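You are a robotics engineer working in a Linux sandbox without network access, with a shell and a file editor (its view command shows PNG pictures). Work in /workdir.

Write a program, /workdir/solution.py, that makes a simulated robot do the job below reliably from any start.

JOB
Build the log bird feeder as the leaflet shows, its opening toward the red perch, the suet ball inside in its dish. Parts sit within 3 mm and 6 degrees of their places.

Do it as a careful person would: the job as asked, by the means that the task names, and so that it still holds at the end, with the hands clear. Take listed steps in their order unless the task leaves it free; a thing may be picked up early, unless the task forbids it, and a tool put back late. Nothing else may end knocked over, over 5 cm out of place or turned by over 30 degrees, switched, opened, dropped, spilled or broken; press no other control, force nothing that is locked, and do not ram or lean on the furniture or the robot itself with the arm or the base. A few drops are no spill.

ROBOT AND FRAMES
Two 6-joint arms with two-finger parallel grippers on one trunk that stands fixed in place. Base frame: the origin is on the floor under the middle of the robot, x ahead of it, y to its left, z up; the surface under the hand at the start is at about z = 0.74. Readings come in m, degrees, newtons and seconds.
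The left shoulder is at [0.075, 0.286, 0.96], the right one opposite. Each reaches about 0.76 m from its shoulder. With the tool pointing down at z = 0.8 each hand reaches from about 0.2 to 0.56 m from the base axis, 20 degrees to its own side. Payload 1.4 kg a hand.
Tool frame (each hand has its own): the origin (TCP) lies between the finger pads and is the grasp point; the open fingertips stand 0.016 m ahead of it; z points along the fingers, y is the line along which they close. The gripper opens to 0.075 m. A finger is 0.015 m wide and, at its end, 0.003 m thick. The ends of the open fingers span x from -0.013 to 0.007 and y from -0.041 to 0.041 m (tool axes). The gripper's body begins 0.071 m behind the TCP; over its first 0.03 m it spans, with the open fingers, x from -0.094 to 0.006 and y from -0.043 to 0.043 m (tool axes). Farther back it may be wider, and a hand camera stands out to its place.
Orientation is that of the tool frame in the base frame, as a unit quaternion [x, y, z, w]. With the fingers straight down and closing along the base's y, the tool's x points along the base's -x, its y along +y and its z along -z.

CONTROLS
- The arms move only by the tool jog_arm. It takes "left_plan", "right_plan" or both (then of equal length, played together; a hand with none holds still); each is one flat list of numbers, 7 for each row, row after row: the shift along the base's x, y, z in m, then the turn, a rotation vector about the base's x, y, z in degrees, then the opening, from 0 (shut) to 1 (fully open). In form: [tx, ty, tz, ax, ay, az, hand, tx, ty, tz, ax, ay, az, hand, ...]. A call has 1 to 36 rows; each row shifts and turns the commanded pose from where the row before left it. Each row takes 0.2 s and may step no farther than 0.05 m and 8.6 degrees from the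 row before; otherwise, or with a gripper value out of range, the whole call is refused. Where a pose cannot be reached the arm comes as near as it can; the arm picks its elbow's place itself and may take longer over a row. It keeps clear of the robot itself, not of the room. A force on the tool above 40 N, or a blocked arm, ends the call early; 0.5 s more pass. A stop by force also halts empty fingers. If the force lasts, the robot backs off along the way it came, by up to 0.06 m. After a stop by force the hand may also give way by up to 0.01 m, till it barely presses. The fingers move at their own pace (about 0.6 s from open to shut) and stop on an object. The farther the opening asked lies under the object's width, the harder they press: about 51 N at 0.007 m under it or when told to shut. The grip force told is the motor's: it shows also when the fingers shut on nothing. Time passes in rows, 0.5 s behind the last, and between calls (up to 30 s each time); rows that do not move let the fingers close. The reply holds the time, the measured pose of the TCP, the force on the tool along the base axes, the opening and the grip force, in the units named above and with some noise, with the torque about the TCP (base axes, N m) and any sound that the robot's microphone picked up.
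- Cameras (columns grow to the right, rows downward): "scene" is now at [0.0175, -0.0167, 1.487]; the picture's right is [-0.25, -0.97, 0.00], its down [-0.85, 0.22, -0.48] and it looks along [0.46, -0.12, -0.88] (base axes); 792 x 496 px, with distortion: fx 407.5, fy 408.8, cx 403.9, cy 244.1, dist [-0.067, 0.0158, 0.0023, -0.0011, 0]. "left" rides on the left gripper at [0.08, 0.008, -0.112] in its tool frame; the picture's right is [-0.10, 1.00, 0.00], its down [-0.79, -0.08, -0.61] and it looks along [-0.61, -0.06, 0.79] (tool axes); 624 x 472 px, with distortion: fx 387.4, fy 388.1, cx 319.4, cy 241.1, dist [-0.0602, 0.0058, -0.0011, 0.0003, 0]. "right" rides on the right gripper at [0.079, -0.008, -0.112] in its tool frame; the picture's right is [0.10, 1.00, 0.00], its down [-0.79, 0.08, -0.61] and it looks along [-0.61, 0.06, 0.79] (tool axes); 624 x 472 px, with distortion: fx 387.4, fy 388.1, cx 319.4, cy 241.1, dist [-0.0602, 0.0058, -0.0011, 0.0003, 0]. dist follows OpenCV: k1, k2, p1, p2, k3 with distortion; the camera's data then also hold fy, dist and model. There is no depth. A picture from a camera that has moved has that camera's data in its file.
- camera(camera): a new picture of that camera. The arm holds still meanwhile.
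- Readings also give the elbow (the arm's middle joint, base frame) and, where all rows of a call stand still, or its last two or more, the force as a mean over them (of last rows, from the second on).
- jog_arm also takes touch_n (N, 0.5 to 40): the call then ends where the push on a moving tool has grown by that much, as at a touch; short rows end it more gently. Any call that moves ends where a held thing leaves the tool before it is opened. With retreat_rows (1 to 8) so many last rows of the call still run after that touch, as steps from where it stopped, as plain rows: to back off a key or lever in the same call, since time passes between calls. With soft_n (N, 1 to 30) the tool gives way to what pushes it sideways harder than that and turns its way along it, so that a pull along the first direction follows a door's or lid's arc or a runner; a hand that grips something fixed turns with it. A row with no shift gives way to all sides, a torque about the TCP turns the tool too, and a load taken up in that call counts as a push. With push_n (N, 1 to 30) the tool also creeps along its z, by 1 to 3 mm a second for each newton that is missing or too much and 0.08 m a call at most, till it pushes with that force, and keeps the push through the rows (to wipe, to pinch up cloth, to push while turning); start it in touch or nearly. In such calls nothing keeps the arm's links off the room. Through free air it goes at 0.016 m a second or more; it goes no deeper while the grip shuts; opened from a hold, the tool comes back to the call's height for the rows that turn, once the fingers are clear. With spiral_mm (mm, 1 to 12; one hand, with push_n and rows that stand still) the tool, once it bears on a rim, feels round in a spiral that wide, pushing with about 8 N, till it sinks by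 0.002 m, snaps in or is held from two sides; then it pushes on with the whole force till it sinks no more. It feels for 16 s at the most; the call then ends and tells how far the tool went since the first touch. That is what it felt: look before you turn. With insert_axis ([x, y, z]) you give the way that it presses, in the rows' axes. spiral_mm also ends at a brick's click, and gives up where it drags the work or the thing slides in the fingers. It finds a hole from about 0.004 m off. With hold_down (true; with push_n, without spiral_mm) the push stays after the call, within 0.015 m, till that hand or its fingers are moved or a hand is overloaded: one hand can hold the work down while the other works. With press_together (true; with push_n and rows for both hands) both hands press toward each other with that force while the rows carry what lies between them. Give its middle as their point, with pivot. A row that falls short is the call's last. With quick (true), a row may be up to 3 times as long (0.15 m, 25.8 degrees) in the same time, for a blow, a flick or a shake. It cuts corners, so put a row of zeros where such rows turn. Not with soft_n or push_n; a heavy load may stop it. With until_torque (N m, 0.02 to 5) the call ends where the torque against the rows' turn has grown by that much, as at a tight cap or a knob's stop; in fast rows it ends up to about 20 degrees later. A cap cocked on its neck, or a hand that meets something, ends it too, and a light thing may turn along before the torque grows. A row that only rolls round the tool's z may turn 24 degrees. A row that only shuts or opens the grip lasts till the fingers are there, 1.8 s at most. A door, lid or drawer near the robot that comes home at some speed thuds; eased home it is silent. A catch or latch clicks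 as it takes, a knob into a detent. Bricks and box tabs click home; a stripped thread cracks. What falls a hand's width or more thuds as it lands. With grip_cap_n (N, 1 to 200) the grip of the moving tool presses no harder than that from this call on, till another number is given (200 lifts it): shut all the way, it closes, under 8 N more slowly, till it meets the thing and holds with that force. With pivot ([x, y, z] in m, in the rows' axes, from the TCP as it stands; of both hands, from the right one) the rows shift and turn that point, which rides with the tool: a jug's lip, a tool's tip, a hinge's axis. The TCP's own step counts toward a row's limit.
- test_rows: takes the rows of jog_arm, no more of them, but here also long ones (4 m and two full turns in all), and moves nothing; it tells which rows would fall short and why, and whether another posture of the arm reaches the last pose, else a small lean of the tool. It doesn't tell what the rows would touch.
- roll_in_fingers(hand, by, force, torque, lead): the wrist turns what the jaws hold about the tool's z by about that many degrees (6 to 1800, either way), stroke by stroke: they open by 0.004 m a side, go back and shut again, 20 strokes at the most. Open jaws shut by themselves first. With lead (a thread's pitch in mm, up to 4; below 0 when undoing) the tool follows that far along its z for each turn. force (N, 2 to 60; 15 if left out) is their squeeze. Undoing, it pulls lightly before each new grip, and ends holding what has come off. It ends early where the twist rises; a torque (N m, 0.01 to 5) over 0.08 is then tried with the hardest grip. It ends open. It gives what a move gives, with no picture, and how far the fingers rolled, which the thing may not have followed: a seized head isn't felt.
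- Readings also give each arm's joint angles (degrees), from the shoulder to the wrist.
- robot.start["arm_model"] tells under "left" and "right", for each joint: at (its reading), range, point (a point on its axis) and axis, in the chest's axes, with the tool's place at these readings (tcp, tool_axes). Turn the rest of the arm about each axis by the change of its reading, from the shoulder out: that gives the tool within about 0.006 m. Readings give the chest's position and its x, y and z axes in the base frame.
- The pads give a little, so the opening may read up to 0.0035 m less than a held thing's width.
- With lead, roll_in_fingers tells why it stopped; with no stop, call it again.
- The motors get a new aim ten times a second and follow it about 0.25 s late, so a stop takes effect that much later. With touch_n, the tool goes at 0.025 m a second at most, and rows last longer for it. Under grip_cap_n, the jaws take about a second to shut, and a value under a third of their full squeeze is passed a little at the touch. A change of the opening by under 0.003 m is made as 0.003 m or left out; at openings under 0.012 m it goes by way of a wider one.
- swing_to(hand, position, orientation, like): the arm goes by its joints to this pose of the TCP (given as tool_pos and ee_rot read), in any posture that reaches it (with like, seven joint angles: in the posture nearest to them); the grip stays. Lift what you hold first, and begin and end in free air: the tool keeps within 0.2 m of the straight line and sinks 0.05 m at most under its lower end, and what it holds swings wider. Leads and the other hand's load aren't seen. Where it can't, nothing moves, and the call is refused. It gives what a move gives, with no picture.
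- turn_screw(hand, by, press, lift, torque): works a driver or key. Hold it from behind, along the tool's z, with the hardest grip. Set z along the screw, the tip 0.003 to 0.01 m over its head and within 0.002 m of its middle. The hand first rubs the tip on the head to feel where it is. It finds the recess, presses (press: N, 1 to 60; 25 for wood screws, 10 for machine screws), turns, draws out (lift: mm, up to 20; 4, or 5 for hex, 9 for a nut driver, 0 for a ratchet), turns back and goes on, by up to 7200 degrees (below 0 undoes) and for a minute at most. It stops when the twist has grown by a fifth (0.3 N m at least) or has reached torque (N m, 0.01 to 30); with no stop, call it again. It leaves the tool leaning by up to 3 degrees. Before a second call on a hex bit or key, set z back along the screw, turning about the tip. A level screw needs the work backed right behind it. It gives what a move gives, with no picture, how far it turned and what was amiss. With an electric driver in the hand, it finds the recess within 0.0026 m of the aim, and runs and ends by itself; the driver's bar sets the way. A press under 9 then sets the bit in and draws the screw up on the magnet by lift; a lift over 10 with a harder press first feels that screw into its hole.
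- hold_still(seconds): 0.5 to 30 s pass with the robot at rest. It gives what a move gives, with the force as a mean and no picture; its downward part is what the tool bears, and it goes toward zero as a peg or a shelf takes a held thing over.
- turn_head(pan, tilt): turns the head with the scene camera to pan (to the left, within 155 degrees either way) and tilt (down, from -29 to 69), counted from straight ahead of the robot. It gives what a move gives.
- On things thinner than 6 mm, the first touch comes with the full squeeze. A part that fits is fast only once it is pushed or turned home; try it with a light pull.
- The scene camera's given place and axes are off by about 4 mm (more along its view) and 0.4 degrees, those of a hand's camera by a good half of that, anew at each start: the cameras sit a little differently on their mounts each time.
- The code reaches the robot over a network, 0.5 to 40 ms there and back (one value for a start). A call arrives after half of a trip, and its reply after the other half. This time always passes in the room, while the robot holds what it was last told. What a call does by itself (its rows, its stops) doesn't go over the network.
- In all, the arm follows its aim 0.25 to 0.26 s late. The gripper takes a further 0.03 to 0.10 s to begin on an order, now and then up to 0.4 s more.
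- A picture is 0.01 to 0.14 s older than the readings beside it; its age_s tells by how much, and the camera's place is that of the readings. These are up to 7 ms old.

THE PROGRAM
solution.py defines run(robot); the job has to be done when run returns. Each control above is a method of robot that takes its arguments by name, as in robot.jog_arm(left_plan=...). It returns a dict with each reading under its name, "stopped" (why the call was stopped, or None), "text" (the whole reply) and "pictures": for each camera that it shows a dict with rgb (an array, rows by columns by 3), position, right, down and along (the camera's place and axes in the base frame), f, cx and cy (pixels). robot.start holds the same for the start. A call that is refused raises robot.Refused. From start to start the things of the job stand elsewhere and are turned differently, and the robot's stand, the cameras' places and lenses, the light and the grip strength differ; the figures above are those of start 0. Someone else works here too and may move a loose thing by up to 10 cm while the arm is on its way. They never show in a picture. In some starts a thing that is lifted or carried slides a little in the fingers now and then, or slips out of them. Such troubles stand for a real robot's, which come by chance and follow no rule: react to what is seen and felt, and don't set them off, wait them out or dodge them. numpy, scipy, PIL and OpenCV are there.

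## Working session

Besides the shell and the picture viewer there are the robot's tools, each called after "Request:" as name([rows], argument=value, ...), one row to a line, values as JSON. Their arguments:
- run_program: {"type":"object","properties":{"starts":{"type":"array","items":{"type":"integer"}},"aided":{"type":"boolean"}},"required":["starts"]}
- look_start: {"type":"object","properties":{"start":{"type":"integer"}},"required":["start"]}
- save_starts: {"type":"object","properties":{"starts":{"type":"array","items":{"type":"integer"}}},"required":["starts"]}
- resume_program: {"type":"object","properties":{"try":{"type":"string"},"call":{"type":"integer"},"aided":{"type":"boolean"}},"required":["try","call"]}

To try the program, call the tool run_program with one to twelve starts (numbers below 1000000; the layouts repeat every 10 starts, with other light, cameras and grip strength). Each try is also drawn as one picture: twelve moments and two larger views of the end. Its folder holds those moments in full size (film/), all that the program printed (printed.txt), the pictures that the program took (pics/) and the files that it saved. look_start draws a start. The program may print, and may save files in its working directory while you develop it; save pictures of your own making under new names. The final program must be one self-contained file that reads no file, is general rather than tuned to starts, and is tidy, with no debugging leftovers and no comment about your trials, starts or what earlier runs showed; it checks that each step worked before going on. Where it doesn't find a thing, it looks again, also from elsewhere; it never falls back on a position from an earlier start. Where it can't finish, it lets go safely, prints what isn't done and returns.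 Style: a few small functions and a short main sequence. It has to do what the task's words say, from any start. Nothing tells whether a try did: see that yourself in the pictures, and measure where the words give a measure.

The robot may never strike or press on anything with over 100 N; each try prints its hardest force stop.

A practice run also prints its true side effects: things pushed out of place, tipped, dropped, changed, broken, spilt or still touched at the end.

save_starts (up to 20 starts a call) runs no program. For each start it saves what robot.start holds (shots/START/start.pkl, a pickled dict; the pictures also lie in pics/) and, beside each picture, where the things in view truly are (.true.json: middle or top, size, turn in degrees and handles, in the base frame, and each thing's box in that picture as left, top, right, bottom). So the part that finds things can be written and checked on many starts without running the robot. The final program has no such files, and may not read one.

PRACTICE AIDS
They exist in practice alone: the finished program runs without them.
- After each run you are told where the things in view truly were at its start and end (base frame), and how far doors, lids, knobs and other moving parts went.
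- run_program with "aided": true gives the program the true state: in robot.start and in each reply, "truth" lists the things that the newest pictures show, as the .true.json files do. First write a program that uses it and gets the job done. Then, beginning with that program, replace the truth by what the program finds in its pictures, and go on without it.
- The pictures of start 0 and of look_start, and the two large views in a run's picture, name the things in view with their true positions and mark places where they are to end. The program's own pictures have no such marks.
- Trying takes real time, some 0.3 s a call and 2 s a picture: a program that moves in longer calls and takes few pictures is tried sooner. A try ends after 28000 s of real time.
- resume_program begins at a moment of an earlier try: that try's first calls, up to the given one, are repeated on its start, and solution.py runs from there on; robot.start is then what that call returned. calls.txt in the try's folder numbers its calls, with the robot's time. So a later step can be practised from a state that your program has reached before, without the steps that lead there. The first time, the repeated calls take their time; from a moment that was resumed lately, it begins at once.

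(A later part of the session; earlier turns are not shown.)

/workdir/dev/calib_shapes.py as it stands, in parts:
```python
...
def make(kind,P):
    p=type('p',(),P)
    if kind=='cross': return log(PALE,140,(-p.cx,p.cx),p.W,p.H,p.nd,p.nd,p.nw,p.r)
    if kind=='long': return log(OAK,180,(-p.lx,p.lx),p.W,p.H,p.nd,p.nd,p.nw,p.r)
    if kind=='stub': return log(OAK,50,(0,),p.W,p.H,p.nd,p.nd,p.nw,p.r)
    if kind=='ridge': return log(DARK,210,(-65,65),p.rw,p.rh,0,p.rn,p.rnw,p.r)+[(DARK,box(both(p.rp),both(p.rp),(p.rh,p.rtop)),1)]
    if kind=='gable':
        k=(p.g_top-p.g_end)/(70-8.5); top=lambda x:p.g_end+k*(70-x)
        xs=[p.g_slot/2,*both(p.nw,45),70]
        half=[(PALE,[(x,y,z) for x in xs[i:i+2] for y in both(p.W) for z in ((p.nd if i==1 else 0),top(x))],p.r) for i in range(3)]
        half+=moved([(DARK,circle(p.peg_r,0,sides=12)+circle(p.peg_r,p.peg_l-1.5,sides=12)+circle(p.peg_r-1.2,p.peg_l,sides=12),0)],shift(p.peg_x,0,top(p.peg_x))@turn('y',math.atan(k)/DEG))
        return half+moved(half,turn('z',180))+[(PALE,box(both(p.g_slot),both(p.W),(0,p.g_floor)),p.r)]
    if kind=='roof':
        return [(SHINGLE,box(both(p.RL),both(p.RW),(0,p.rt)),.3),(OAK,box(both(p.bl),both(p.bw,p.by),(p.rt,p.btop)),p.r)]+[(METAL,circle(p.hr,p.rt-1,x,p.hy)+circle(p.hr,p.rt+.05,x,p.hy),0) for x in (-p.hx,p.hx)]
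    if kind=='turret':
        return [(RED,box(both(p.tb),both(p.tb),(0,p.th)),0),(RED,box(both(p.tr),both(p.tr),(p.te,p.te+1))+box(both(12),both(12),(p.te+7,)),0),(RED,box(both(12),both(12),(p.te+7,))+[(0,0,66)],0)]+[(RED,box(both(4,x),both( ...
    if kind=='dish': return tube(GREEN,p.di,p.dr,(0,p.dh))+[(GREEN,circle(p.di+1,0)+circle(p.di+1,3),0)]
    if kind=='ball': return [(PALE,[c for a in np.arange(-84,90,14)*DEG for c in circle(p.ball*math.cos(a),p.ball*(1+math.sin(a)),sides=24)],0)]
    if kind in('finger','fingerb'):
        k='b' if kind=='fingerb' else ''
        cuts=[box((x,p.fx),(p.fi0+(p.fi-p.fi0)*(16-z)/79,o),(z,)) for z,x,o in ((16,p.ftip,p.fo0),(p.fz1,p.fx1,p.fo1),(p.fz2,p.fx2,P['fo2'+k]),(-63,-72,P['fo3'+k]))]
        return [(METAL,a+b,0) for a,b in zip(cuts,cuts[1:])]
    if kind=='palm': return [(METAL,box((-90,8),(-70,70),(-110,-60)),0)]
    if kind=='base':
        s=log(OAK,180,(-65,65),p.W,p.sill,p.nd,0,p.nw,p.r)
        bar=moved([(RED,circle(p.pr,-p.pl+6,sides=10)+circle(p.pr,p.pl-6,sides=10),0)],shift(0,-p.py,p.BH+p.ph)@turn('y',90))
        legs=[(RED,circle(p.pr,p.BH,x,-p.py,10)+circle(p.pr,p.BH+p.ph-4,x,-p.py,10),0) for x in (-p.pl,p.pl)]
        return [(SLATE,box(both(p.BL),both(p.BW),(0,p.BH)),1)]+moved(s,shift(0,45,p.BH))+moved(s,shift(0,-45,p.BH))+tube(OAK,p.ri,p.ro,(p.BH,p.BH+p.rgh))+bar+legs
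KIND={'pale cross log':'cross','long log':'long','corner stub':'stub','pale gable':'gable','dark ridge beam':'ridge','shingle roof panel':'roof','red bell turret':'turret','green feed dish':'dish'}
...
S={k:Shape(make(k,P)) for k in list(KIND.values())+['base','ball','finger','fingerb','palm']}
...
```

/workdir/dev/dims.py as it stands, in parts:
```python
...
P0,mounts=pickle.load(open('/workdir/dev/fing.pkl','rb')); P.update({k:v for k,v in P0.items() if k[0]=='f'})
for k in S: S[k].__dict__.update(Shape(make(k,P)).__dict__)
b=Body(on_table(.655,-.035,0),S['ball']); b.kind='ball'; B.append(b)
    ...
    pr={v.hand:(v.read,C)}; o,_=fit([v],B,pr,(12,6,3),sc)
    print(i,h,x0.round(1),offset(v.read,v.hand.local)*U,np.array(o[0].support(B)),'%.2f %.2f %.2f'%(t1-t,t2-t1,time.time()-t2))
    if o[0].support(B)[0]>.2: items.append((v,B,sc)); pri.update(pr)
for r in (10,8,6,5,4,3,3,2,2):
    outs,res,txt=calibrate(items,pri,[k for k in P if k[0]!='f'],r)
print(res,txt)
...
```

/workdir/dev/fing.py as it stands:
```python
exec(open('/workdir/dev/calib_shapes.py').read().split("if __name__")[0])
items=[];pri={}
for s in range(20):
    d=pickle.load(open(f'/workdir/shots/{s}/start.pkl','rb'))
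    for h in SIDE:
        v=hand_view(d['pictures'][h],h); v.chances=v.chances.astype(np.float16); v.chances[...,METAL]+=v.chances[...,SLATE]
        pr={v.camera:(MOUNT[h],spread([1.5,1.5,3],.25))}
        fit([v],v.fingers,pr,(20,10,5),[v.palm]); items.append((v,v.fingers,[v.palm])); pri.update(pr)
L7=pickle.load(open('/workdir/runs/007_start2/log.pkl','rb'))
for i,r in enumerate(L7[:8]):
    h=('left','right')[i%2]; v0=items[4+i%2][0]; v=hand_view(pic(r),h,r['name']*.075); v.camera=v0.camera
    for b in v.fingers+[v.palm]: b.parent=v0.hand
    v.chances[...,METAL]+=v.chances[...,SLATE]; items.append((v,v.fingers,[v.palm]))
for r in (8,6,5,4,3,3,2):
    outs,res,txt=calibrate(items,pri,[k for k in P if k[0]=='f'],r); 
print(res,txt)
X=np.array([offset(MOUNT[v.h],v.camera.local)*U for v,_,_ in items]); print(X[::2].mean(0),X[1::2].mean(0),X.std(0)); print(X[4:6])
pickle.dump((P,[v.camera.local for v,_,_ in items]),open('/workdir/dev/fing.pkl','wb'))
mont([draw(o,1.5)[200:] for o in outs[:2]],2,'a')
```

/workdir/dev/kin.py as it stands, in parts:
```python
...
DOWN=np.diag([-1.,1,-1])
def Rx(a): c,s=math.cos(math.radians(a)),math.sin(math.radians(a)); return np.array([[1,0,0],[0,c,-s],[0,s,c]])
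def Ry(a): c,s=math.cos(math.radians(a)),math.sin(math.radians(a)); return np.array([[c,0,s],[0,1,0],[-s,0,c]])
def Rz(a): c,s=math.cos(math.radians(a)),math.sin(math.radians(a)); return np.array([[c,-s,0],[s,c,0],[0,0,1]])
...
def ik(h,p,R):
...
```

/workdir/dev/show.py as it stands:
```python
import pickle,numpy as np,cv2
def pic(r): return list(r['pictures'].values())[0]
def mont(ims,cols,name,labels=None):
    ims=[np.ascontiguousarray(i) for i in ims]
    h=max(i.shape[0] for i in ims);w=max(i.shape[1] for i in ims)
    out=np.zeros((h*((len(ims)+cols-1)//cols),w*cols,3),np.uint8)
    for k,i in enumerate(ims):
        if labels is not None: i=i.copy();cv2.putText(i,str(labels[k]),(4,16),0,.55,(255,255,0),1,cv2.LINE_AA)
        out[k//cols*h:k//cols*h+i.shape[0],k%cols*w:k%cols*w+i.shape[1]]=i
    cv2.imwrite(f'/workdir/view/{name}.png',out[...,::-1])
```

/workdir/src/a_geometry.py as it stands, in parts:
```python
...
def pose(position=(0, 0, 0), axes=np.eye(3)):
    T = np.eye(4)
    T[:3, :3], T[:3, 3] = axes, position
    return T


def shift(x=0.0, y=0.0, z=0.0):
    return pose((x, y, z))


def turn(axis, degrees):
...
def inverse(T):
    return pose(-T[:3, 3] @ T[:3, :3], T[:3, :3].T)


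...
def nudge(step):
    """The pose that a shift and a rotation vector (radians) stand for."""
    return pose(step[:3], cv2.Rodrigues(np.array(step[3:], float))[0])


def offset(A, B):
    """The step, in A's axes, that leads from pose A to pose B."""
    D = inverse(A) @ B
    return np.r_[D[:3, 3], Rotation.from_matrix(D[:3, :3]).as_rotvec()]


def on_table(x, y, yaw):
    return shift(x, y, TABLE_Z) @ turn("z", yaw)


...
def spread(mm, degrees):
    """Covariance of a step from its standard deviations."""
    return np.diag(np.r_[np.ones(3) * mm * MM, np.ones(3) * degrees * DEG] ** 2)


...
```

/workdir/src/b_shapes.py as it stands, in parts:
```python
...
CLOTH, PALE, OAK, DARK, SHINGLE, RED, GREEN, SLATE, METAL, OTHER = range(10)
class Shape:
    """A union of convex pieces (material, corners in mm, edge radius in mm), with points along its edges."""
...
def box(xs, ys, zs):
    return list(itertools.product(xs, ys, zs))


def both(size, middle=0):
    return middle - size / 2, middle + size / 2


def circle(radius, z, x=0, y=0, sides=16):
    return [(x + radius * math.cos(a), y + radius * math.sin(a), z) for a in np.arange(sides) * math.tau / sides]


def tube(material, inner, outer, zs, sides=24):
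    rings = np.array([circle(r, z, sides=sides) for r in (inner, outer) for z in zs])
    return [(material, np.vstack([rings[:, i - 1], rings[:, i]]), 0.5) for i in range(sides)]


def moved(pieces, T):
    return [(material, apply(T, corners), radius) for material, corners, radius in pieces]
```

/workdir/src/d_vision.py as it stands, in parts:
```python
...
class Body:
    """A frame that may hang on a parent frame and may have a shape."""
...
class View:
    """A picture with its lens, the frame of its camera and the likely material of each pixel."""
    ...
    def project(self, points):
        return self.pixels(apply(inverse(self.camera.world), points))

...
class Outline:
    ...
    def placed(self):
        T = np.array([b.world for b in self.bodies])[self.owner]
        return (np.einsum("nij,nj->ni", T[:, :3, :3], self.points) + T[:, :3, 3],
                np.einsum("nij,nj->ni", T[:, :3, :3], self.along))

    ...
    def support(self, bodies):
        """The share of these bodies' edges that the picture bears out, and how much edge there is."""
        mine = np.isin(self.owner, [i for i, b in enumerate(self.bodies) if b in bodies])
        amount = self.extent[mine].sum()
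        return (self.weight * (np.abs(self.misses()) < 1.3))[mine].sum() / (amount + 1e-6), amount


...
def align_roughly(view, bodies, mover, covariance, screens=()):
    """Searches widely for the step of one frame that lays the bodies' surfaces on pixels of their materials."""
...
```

View /workdir/view/a.png

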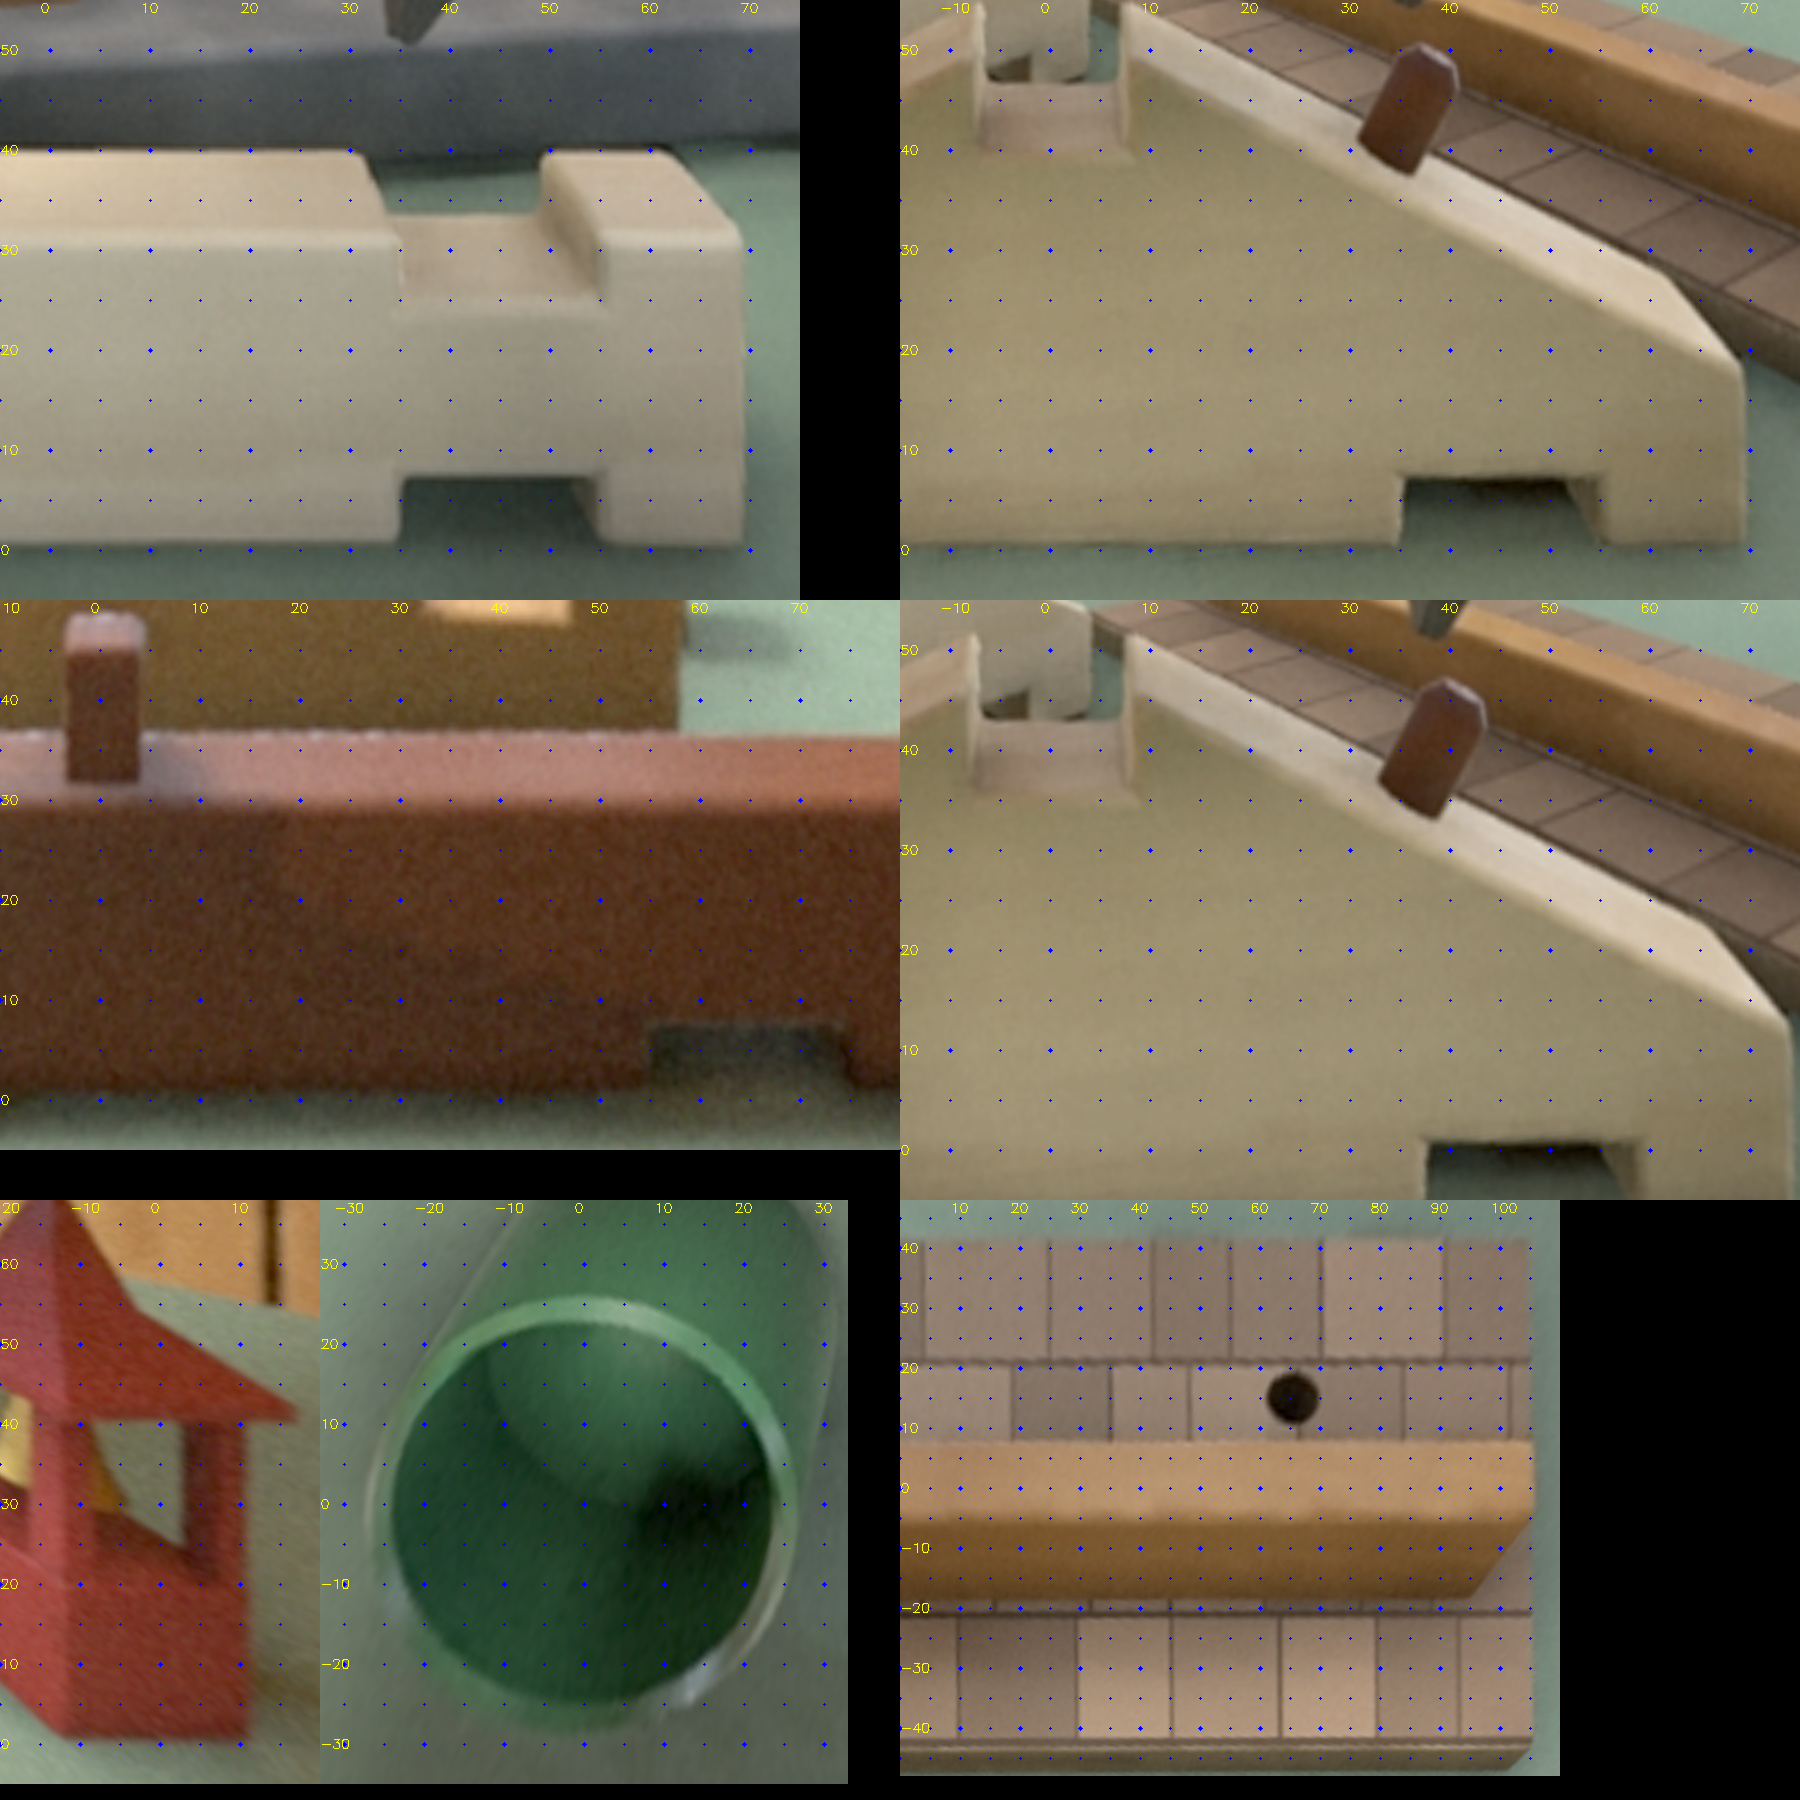

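```bash
cd /workdir
python3 - <<'E'
s=open('/workdir/dev/dims.py').read()
s=s.replace("for k in S: S[k]","P.update(r=1.5,nd=7,nw=19.8,BH=22,sill=25,rh=30,rn=7,g_floor=40,g_end=18,g_slot=15.8,peg_x=35.7,peg_l=11.5,bw=12,by=-13.3,hy=14.8,hr=4.4,th=20,te=42,py=75,ph=20,ball=18)\nfor k in S: S[k]",1).replace("if k[0]!='f']","if k[0]!='f' and k not in 'H W cx lx BL BW RL rw dr hx'.split()]").replace("    print(i,h,x0","    if 0: print(i,h,x0").replace("(10,8,6,5,4,3,3,2,2)","(4,3,3,2,2,2)")
open('/workdir/dev/dims.py','w').write(s)
s=open('/workdir/dev/calib_shapes.py').read()
s=s.replace("(0,p.BH)),1)","(0,p.BH)),3)")
open('/workdir/dev/calib_shapes.py','w').write(s)
E
python3 dev/dims.py | tail -1
cat > solution.py <<'E'
import numpy as np, pickle, os, sys, time
sys.path.insert(0,'/workdir/dev')
from kin import *
def run(robot):
    log=[]; out=open('out.txt','w'); rng=np.random.default_rng(1); h='right'
    def go(h,p,R):
        try:
            return robot.swing_to(hand=h,position=list(map(float,p)),orientation=list(Rot.from_matrix(R).as_quat()))
        except robot.Refused as e: print('refused',e,file=out)
    def rec(name,r,cmd,pic=True):
        r=dict(r); r['name']=name; r['cmd']=cmd
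        if pic: r['pictures']=robot.camera(camera=h)['pictures']
        log.append(r)
    base=np.array([.506,0,.77])
    def viewpose(c,yaw,pitch,side,dist):
        R=Rz(yaw)@Rx(side)@Ry(-pitch)@DOWN
        return c-R@np.array([-.3,.02,.95])*dist-R@np.array([.08,-.008,-.112]),R
    go('left',[0.25,0.45,0.95],Rz(40)@DOWN)
    n=0
    while n<50:
        c=[base,base,np.array([.53,-.2,.76]),np.array([.46,-.45,.75]),np.array([.32,-.1,.75])][rng.integers(5)]
        p,R=viewpose(c,rng.uniform(-90,110),rng.uniform(-20,40),rng.uniform(-20,20),rng.uniform(.18,.28))
        q=ik(h,p,R)
        if q is None or q[2]<28 or p[2]<.84 or p[1]<-.5 or abs(q[5])>110: continue
        if go(h,p,R): rec('rand',robot.hold_still(seconds=1),(p,R)); n+=1
    p,R=np.array([.49,-.065,.86]),Ry(-20)@DOWN
    rec('swing',go(h,p,R),(p,R))
    for s in (.5,.5,1,2,4,8): rec('hold',robot.hold_still(seconds=s),(p,R))
    for ax in (0,1,2):
        for d in (1,1,1,1,1,-1,-1,-1,-1,-1,.5,.5,-.5,-.5):
            e=np.eye(3)[ax]*d*.001; p=p+e
            rec(f'step{ax} {d}',robot.jog_arm(right_plan=[*e,0,0,0,1]),(p,R),False)
            rec(f'  hold',robot.hold_still(seconds=2),(p,R))
    pickle.dump(log,open('log.pkl','wb'))
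E
```

```text
 0.41 0.32] ball=17.24(0.21) r=1.78(0.02) nw=19.56(0.05) nd=6.92(0.03) g_end=18.02(0.06) g_top=49.44(0.06) g_slot=15.11(0.20) g_floor=40.24(0.13) peg_x=35.73(0.03) peg_r=3.44(0.02) peg_l=11.39(0.07) rh=29.65(0.06) rn=6.52(0.13) rnw=20.38(0.39) rp=7.61(0.14) rtop=43.95(0.18) rt=5.83(0.08) bw=12.41(0.09) bl=189.60(0.23) by=-12.87(0.07) btop=20.04(0.09) hy=15.18(0.16) hr=4.27(0.11) RW=83.65(0.12) tb=23.34(0.08) th=19.40(0.19) te=42.62(0.12) tr=30.11(0.32) di=23.74(0.16) dh=18.78(0.08) BH=21.51(0.05) sill=25.46(0.04) ri=28.84(0.04) ro=33.27(0.04) rgh=6.59(0.06) py=74.99(0.03) ph=20.66(0.06) pl=40.08(0.07) pr=2.94(0.02)
```

Request:
run_program(starts=[2], aided=true)

```text
start 2: the program ran to its end; ended at 295 s after 291 calls; force stops 0; side effects: none; picture: runs/008_start2/film.png
truly, at the start (base frame, m): pale cross log middle [0.362, -0.058, 0.756], turned -109.0 degrees; pale cross log middle [0.453, 0.165, 0.756], turned 8.0 degrees; pale cross log middle [0.402, 0.546, 0.756], turned -14.0 degrees; pale cross log middle [0.267, 0.232, 0.756], turned 133.0 degrees; long log middle [0.537, -0.148, 0.756], turned 1.0 degrees; long log middle [0.525, -0.186, 0.756], turned -2.0 degrees; long log middle [0.466, -0.54, 0.756], turned -171.0 degrees; corner stub middle [0.246, -0.252, 0.756], turned 153.0 degrees; corner stub middle [0.263, -0.1, 0.756], turned 90.0 degrees; pale gable middle [0.589, 0.303, 0.764], turned -96.0 degrees; pale gable middle [0.501, 0.307, 0.764], turned 124.0 degrees; dark ridge beam middle [0.543, -0.247, 0.762], turned 6.0 degrees; shingle roof panel middle [0.513, 0.434, 0.75], turned 0.0 degrees; shingle roof panel middle [0.464, -0.428, 0.75], turned -173.0 degrees; red bell turret middle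 [0.708, -0.268, 0.773], turned -37.0 degrees; green feed dish middle [0.622, 0.167, 0.75], turned 100.0 degrees
truly, at the end (base frame, m): pale cross log middle [0.362, -0.058, 0.756], turned -109.0 degrees; pale cross log middle [0.453, 0.165, 0.756], turned 8.0 degrees; pale cross log middle [0.402, 0.546, 0.756], turned -14.0 degrees; pale cross log middle [0.267, 0.232, 0.756], turned 133.0 degrees; long log middle [0.537, -0.148, 0.756], turned 1.0 degrees; long log middle [0.525, -0.186, 0.756], turned -2.0 degrees; long log middle [0.466, -0.54, 0.756], turned -171.0 degrees; corner stub middle [0.246, -0.252, 0.756], turned 153.0 degrees; corner stub middle [0.263, -0.1, 0.756], turned 90.0 degrees; pale gable middle [0.589, 0.303, 0.764], turned -96.0 degrees; pale gable middle [0.501, 0.307, 0.764], turned 124.0 degrees; dark ridge beam middle [0.543, -0.247, 0.762], turned 6.0 degrees; shingle roof panel middle [0.513, 0.434, 0.75], turned 0.0 degrees; red bell turret middle [0.708, -0.268, 0.773], turned -37.0 degrees; green feed dish middle [0.622, 0.167, 0.75], turned 100.0 degrees; suet ball middle [0.664, -0.026, 0.76], turned 31.0 degrees
```

```bash
cd /workdir; cat >> src/b_shapes.py <<'E'


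def notched(material, size, notches, width=18, height=32, above=7, below=7):
    cuts = [-size / 2, *(x for n in notches for x in both(19.6, n)), size / 2]
    return ([(material, box(cuts[i:i + 2], both(width), (0, height)), 1.7) for i in range(0, len(cuts), 2)]
            + [(material, box(both(19.6, n), both(width), (below, height - above)), 1.7) for n in notches])


def gable_pieces():
    cuts = (7.8, 35.2, 54.8, 70)
    half = [(PALE, [(x, y, z) for x in cuts[i:i + 2] for y in both(18) for z in (7 * (i == 1), 53 - x / 2)], 1.3)
            for i in range(3)]
    peg = circle(3.45, 0, sides=12) + circle(3.45, 9.7, sides=12) + circle(2, 11.7, sides=12)
    half += moved([(DARK, peg, 0)], shift(35.75, 0, 35.1) @ turn("y", ROOF_PITCH))
    return half + moved(half, turn("z", 180)) + [(PALE, box(both(15.6), both(18), (0, 40)), 1.3)]


def roof_pieces():
    holes = [(METAL, circle(4.3, 5, x, 15) + circle(4.3, 6.05, x, 15), 0) for x in (-65, 65)]
    return [(SHINGLE, box(both(210), both(84.4), (0, 6)), 0.6), (OAK, box(both(190), both(12, -13), (6, 20)), 1.3), *holes]


def turret_pieces():
    posts = [(RED, box(both(4, x), both(4, y), (20, 42)), 0) for x in both(20) for y in both(20)]
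    waist = box(both(11), both(11), [51])
    return [(RED, box(both(24), both(24), (0, 20)), 0.6), (RED, box(both(28), both(28), (42, 43)) + waist, 0),
            (RED, waist + [(0, 0, 66)], 0), (OAK, circle(7, 26, sides=8) + circle(3, 38, sides=8), 0), *posts]


def base_pieces():
    sill = notched(OAK, 180, (-65, 65), height=25, below=0)
    bar = moved([(RED, circle(3, -35, sides=10) + circle(3, 35, sides=10), 0)], shift(0, -75, 42.1) @ turn("y", 90))
    legs = [(RED, circle(3, 22, x, -75, 10) + circle(3, 38, x, -75, 10), 0) for x in (-40, 40)]
    return ([(SLATE, box(both(220), both(170), (0, 22)), 3)] + tube(OAK, 28.9, 33.2, (22, 28)) + bar + legs
            + moved(sill, shift(0, 45, 22)) + moved(sill, shift(0, -45, 22)))


def finger_pieces():
    cuts = [box((x, 8), ys, [z]) for z, x, ys in
            ((16, -6.3, (0.45, 1.8)), (-13.6, -32, (1.35, 7.1)), (-50.2, -57.4, (2.5, 22.3)), (-63, -72, (2.9, 25)))]
    return [(METAL, a + b, 0) for a, b in zip(cuts, cuts[1:])]


ROOF_PITCH = math.atan(0.5) / DEG
SHAPES = {kind: Shape(pieces) for kind, pieces in {
    "cross": notched(PALE, 140, (-45, 45)),
    "long": notched(OAK, 180, (-65, 65)),
    "stub": notched(OAK, 50, (0,)),
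    "gable": gable_pieces(),
    "ridge": notched(DARK, 210, (-65, 65), 14, 30, above=0) + [(DARK, box(both(7.8), both(7.8), (30, 44)), 1.2)],
    "roof": roof_pieces(),
    "turret": turret_pieces(),
    "dish": tube(GREEN, 24, 27, (0, 20)) + [(GREEN, circle(25, 0) + circle(25, 3), 0)],
    "ball": [(PALE, [c for a in np.arange(-84, 90, 14) * DEG
                     for c in circle(20 * math.cos(a), 20 + 20 * math.sin(a), sides=20)], 0)],
    "base": base_pieces(),
    "finger": finger_pieces(),
    "palm": [(METAL, box((-90, 8), (-70, 70), (-110, -60)), 0)],
}.items()}
E
cat > dev/lib.py <<'E'
import sys,pickle,time,json,glob; sys.path.insert(0,'/workdir/dev')
for f in sorted(glob.glob('/workdir/src/*.py')): exec(compile(open(f).read(),f,'exec'))
from show import *
np.set_printoptions(precision=2,suppress=True,linewidth=190)
U=np.array([1e3,1e3,1e3,1/DEG,1/DEG,1/DEG])
KIND={'pale cross log':'cross','long log':'long','corner stub':'stub','pale gable':'gable','dark ridge beam':'ridge','shingle roof panel':'roof','red bell turret':'turret','green feed dish':'dish','suet ball':'ball'}
def true_parts(s):
    T={}
    for c in ('scene','left','right'):
        for t in json.load(open(f'/workdir/shots/{s%10}/pics/000_{c}.true.json'))['things']: T[tuple(t['centre'])]=(KIND[t['name']],on_table(*t['centre'][:2],t['yaw']))
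    return list(T.values())
def draw(o,s=2):
    v=o.view; im=cv2.resize((255*(v.rgb/255)**.7).astype(np.uint8),None,fx=s,fy=s,interpolation=cv2.INTER_CUBIC)
    at=v.project(o.placed()[0])
    for p,r in zip(at,o.rim): cv2.circle(im,tuple(np.round(((p+.5)*s-.5)*8).astype(int)),8 if s>1.2 else 3,(0,255,255) if r else (0,0,255),-1,cv2.LINE_AA,3)
    return im
def cam_pose(p): return pose(p['position'],Rotation.from_matrix(np.stack([p['right'],p['down'],p['along']],1)).as_matrix())
E
cat > dev/armerr.py <<'E'
from lib import *
import kin
MOUNT={'left':nudge(np.r_[np.array([79.45,7.85,-111.88])*MM,np.array([-28.44,-31.35,91.77])*DEG]),'right':nudge(np.r_[np.array([80.54,-8.78,-111.35])*MM,np.array([-30.57,-27.72,81.09])*DEG])}
B=[Body(T,SHAPES[k]) for k,T in pickle.load(open('/tmp/cams.pkl','rb'))[0][:-1]]+[Body(on_table(.664,-.026,0),SHAPES['ball'])]
mount=pickle.load(open('/workdir/dev/fing.pkl','rb'))[1][5]; h='right'
L=pickle.load(open('/workdir/runs/008_start2/log.pkl','rb')); out=[]
for r in L:
    if not r['pictures']: out.append((r['name'],r['cmd'],r['right_joint angles'],pose(r['right_tool_pos']),None,None,r['right_wrist_force'])); continue
    p=pic(r); read=cam_pose(p)@inverse(MOUNT[h]); hand=Body(read); v=View(p,Body(mount,None,hand))
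    sc=[Body(np.diag([1.,s,1,1])@shift(y=.0375),SHAPES['finger'],hand) for s in (1,-1)]+[Body(np.eye(4),SHAPES['palm'],hand)]
    C=spread(8,3); align_roughly(v,B,hand,C,sc); o,D=fit([v],B,{hand:(read,C)},(12,6,3,2),sc)
    out.append((r['name'],r['cmd'],r['right_joint angles'],read,hand.local,D[hand],r['right_wrist_force']))
    if o[0].support(B)[0]<.35: print('weak',len(out),o[0].support(B))
pickle.dump(out,open('/tmp/arm.pkl','wb'))
for n,c,q,read,T,D,f in out[50:]:
    if T is None: last=(n,(read[:3,3]-out[50][1][0])*1e3); continue
    if n=='  hold': print('%-11s'%last[0],last[1].round(1),end=' ')
    else: print(n,end=' ')
    print('cmd',(c[0]-out[50][1][0])*1e3,'read',((read[:3,3]-out[50][1][0])*1e3).round(1),'true-read',((T[:3,3]-read[:3,3])*1e3).round(1),(offset(read,T)[3:]/DEG).round(1))
E
cd dev; time python3 armerr.py
```

```text
swing cmd [0. 0. 0.] read [-4.7  4.  -3. ] true-read [-0.  -8.6 -7.4] [ 0.3  3.9 -3.5]
hold cmd [0. 0. 0.] read [-2.6  0.6 -3. ] true-read [  0.7 -10.4  -7.7] [ 1.4  3.5 -2.4]
hold cmd [0. 0. 0.] read [-2.6  0.6 -3. ] true-read [  0.7 -10.4  -7.7] [ 1.4  3.5 -2.4]
hold cmd [0. 0. 0.] read [-2.6  0.6 -3. ] true-read [  0.7 -10.4  -7.8] [ 1.4  3.5 -2.4]
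hold cmd [0. 0. 0.] read [-2.6  0.6 -3. ] true-read [  0.7 -10.4  -7.7] [ 1.4  3.5 -2.4]
hold cmd [0. 0. 0.] read [-2.6  0.6 -3. ] true-read [  0.7 -10.4  -7.7] [ 1.4  3.5 -2.4]
hold cmd [0. 0. 0.] read [-2.6  0.6 -2.9] true-read [  0.7 -10.4  -7.8] [ 1.4  3.5 -2.4]
step0 1     [-1.6 -0.3 -2.7] cmd [1. 0. 0.] read [-1.7 -0.  -2.9] true-read [ 0.1 -9.5 -7.5] [ 1.4  3.5 -2.4]
step0 1     [ 0.6  0.9 -0.9] cmd [2. 0. 0.] read [ 0.4  1.1 -0.8] true-read [ 0.4 -9.3 -7.2] [ 1.4  3.5 -2.5]
step0 1     [1.9 0.9 0.2] cmd [3. 0. 0.] read [1.8 1.2 0. ] true-read [ 0.1 -8.9 -6.8] [ 1.3  3.4 -2.5]
step0 1     [4.4 1.5 1.6] cmd [4. 0. 0.] read [4.3 1.6 1.7] true-read [ 0.3 -8.6 -6.7] [ 1.3  3.4 -2.5]
step0 1     [5.1 1.3 1.6] cmd [5. 0. 0.] read [5.  1.7 1.1] true-read [ 0.3 -8.8 -6.5] [ 1.4  3.4 -2.5]
step0 -1    [5.  1.3 1.6] cmd [4. 0. 0.] read [5.  1.6 1.1] true-read [ 0.3 -8.8 -6.5] [ 1.4  3.4 -2.5]
step0 -1    [3.9 1.3 0.1] cmd [3. 0. 0.] read [3.7 1.2 0.3] true-read [ 0.4 -9.  -7. ] [ 1.4  3.4 -2.5]
step0 -1    [ 2.1  1.4 -0.7] cmd [2. 0. 0.] read [ 2.1  1.4 -0.8] true-read [ 0.7 -9.9 -7.3] [ 1.4  3.5 -2.4]
step0 -1    [-0.7  0.7 -2.7] cmd [1. 0. 0.] read [-0.9  1.  -2.8] true-read [  1.1 -10.8  -7.7] [ 1.5  3.6 -2.3]
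step0 -1    [-2.7 -0.5 -3. ] cmd [0. 0. 0.] read [-2.7 -0.3 -3. ] true-read [  0.7 -10.7  -7.6] [ 1.5  3.5 -2.3]
step0 0.5   [-2.8 -0.3 -3.1] cmd [0.5 0.  0. ] read [-2.7 -0.2 -3.2] true-read [  0.7 -10.9  -7.4] [ 1.5  3.5 -2.3]
step0 0.5   [-1.7 -0.3 -2.6] cmd [1. 0. 0.] read [-1.7 -0.  -2.4] true-read [  0.7 -10.4  -7.3] [ 1.5  3.5 -2.3]
step0 -0.5  [-1.5 -0.7 -2.6] cmd [0.5 0.  0. ] read [-2.6 -0.8 -3.5] true-read [  0.8 -10.2  -7.6] [ 1.4  3.5 -2.3]
step0 -0.5  [-2.4 -0.9 -3.4] cmd [0. 0. 0.] read [-2.6 -0.8 -3.5] true-read [  0.7 -10.1  -7.6] [ 1.4  3.5 -2.3]
step1 1     [-1.8  0.8 -2.9] cmd [0. 1. 0.] read [-2.1  0.8 -3. ] true-read [  1.1 -11.3  -7.3] [ 1.5  3.5 -2.2]
step1 1     [-1.7  2.  -2. ] cmd [0. 2. 0.] read [-1.7  2.2 -2.2] true-read [  1.2 -11.4  -7.2] [ 1.5  3.5 -2.2]
step1 1     [-1.   3.3 -1.2] cmd [0. 3. 0.] read [-1.2  3.3 -1.2] true-read [  1.6 -11.6  -7.1] [ 1.5  3.5 -2.2]
step1 1     [-0.8  4.7 -0.1] cmd [0. 4. 0.] read [-0.5  5.1  0.1] true-read [  1.6 -11.6  -7. ] [ 1.5  3.4 -2.2]
step1 1     [1.  6.  1.6] cmd [0. 5. 0.] read [1.  6.2 1.4] true-read [  1.6 -11.6  -6.6] [ 1.5  3.4 -2.2]
step1 -1    [1.  6.  1.6] cmd [0. 4. 0.] read [1.  6.2 1.4] true-read [  1.6 -11.6  -6.6] [ 1.5  3.4 -2.2]
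step1 -1    [-0.5  4.5  0. ] cmd [0. 3. 0.] read [-0.7  4.7 -0.1] true-read [  1.3 -11.2  -7.3] [ 1.5  3.4 -2.3]
step1 -1    [-0.5  3.5 -0.3] cmd [0. 2. 0.] read [-0.6  3.8 -0.6] true-read [  0.9 -10.4  -7. ] [ 1.5  3.4 -2.3]
step1 -1    [-1.7  2.  -1.7] cmd [0. 1. 0.] read [-2.5  1.8 -2.6] true-read [ 0.3 -9.7 -7.7] [ 1.5  3.5 -2.4]
step1 -1    [-2.8  0.9 -2.5] cmd [0. 0. 0.] read [-3.   1.1 -2.8] true-read [ 0.  -9.5 -7.6] [ 1.5  3.5 -2.4]
step1 0.5   [-2.7  0.8 -2.7] cmd [0.  0.5 0. ] read [-2.9  1.  -2.9] true-read [-0.1 -9.3 -7.5] [ 1.4  3.5 -2.5]
step1 0.5   [-2.7  0.8 -2.7] cmd [0. 1. 0.] read [-2.9  1.  -2.9] true-read [-0.1 -9.3 -7.5] [ 1.4  3.5 -2.5]
step1 -0.5  [-2.7  0.8 -2.7] cmd [0.  0.5 0. ] read [-2.9  1.  -2.9] true-read [-0.1 -9.3 -7.5] [ 1.5  3.5 -2.5]
step1 -0.5  [-2.6 -0.1 -2.7] cmd [0. 0. 0.] read [-2.9  0.2 -3.2] true-read [-0.1 -8.9 -7.5] [ 1.4  3.5 -2.5]
step2 1     [-2.6  0.  -2.6] cmd [0. 0. 1.] read [-2.9  0.2 -3.1] true-read [-0.1 -8.9 -7.6] [ 1.5  3.5 -2.5]
step2 1     [-2.4  0.2 -1.9] cmd [0. 0. 2.] read [-2.5  0.5 -2.3] true-read [-0.  -8.9 -7.8] [ 1.4  3.5 -2.5]
step2 1     [-1.9  0.5 -0.3] cmd [0. 0. 3.] read [-2.   0.7 -0.5] true-read [-0.1 -8.9 -7.8] [ 1.4  3.5 -2.5]
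step2 1     [-0.4  1.7  1.5] cmd [0. 0. 4.] read [-1.   1.5  1.2] true-read [ 0.2 -9.1 -7.9] [ 1.5  3.5 -2.5]
step2 1     [0.  2.  2.8] cmd [0. 0. 5.] read [-0.2  2.   2.5] true-read [ 0.2 -9.1 -7.7] [ 1.4  3.5 -2.5]
step2 -1    [-0.2  1.9  2.7] cmd [0. 0. 4.] read [-0.3  1.9  2.5] true-read [ 0.3 -9.  -7.7] [ 1.4  3.5 -2.5]
step2 -1    [-1.2  1.   1. ] cmd [0. 0. 3.] read [-1.5  1.2  0.9] true-read [ 0.3 -9.  -7.4] [ 1.4  3.5 -2.5]
step2 -1    [-1.1  0.8  0.7] cmd [0. 0. 2.] read [-1.4  1.   0.6] true-read [ 0.2 -8.7 -7.1] [ 1.4  3.5 -2.5]
step2 -1    [-2.3  0.8 -0.3] cmd [0. 0. 1.] read [-2.7  0.5 -0.6] true-read [ 0.2 -9.  -7.3] [ 1.4  3.5 -2.5]
step2 -1    [-2.6  0.6 -0.7] cmd [0. 0. 0.] read [-2.6  0.4 -0.8] true-read [ 0.1 -8.8 -7.1] [ 1.4  3.5 -2.5]
step2 0.5   [-2.6  0.6 -0.7] cmd [0.  0.  0.5] read [-2.6  0.4 -0.8] true-read [ 0.1 -8.9 -7.1] [ 1.4  3.4 -2.5]
step2 0.5   [-2.3  0.7 -0.3] cmd [0. 0. 1.] read [-2.3  0.5 -0.4] true-read [ 0.  -8.9 -7.2] [ 1.4  3.4 -2.5]
step2 -0.5  [-2.3  0.7 -0.3] cmd [0.  0.  0.5] read [-2.3  0.5 -0.4] true-read [ 0.1 -8.9 -7.3] [ 1.4  3.5 -2.5]
step2 -0.5  [-2.5  1.  -0.3] cmd [0. 0. 0.] read [-2.5  0.8 -0.4] true-read [ 0.3 -9.2 -7.2] [ 1.4  3.4 -2.4]
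real	0m25.398s
user	0m49.469s
sys	0m0.819s
```

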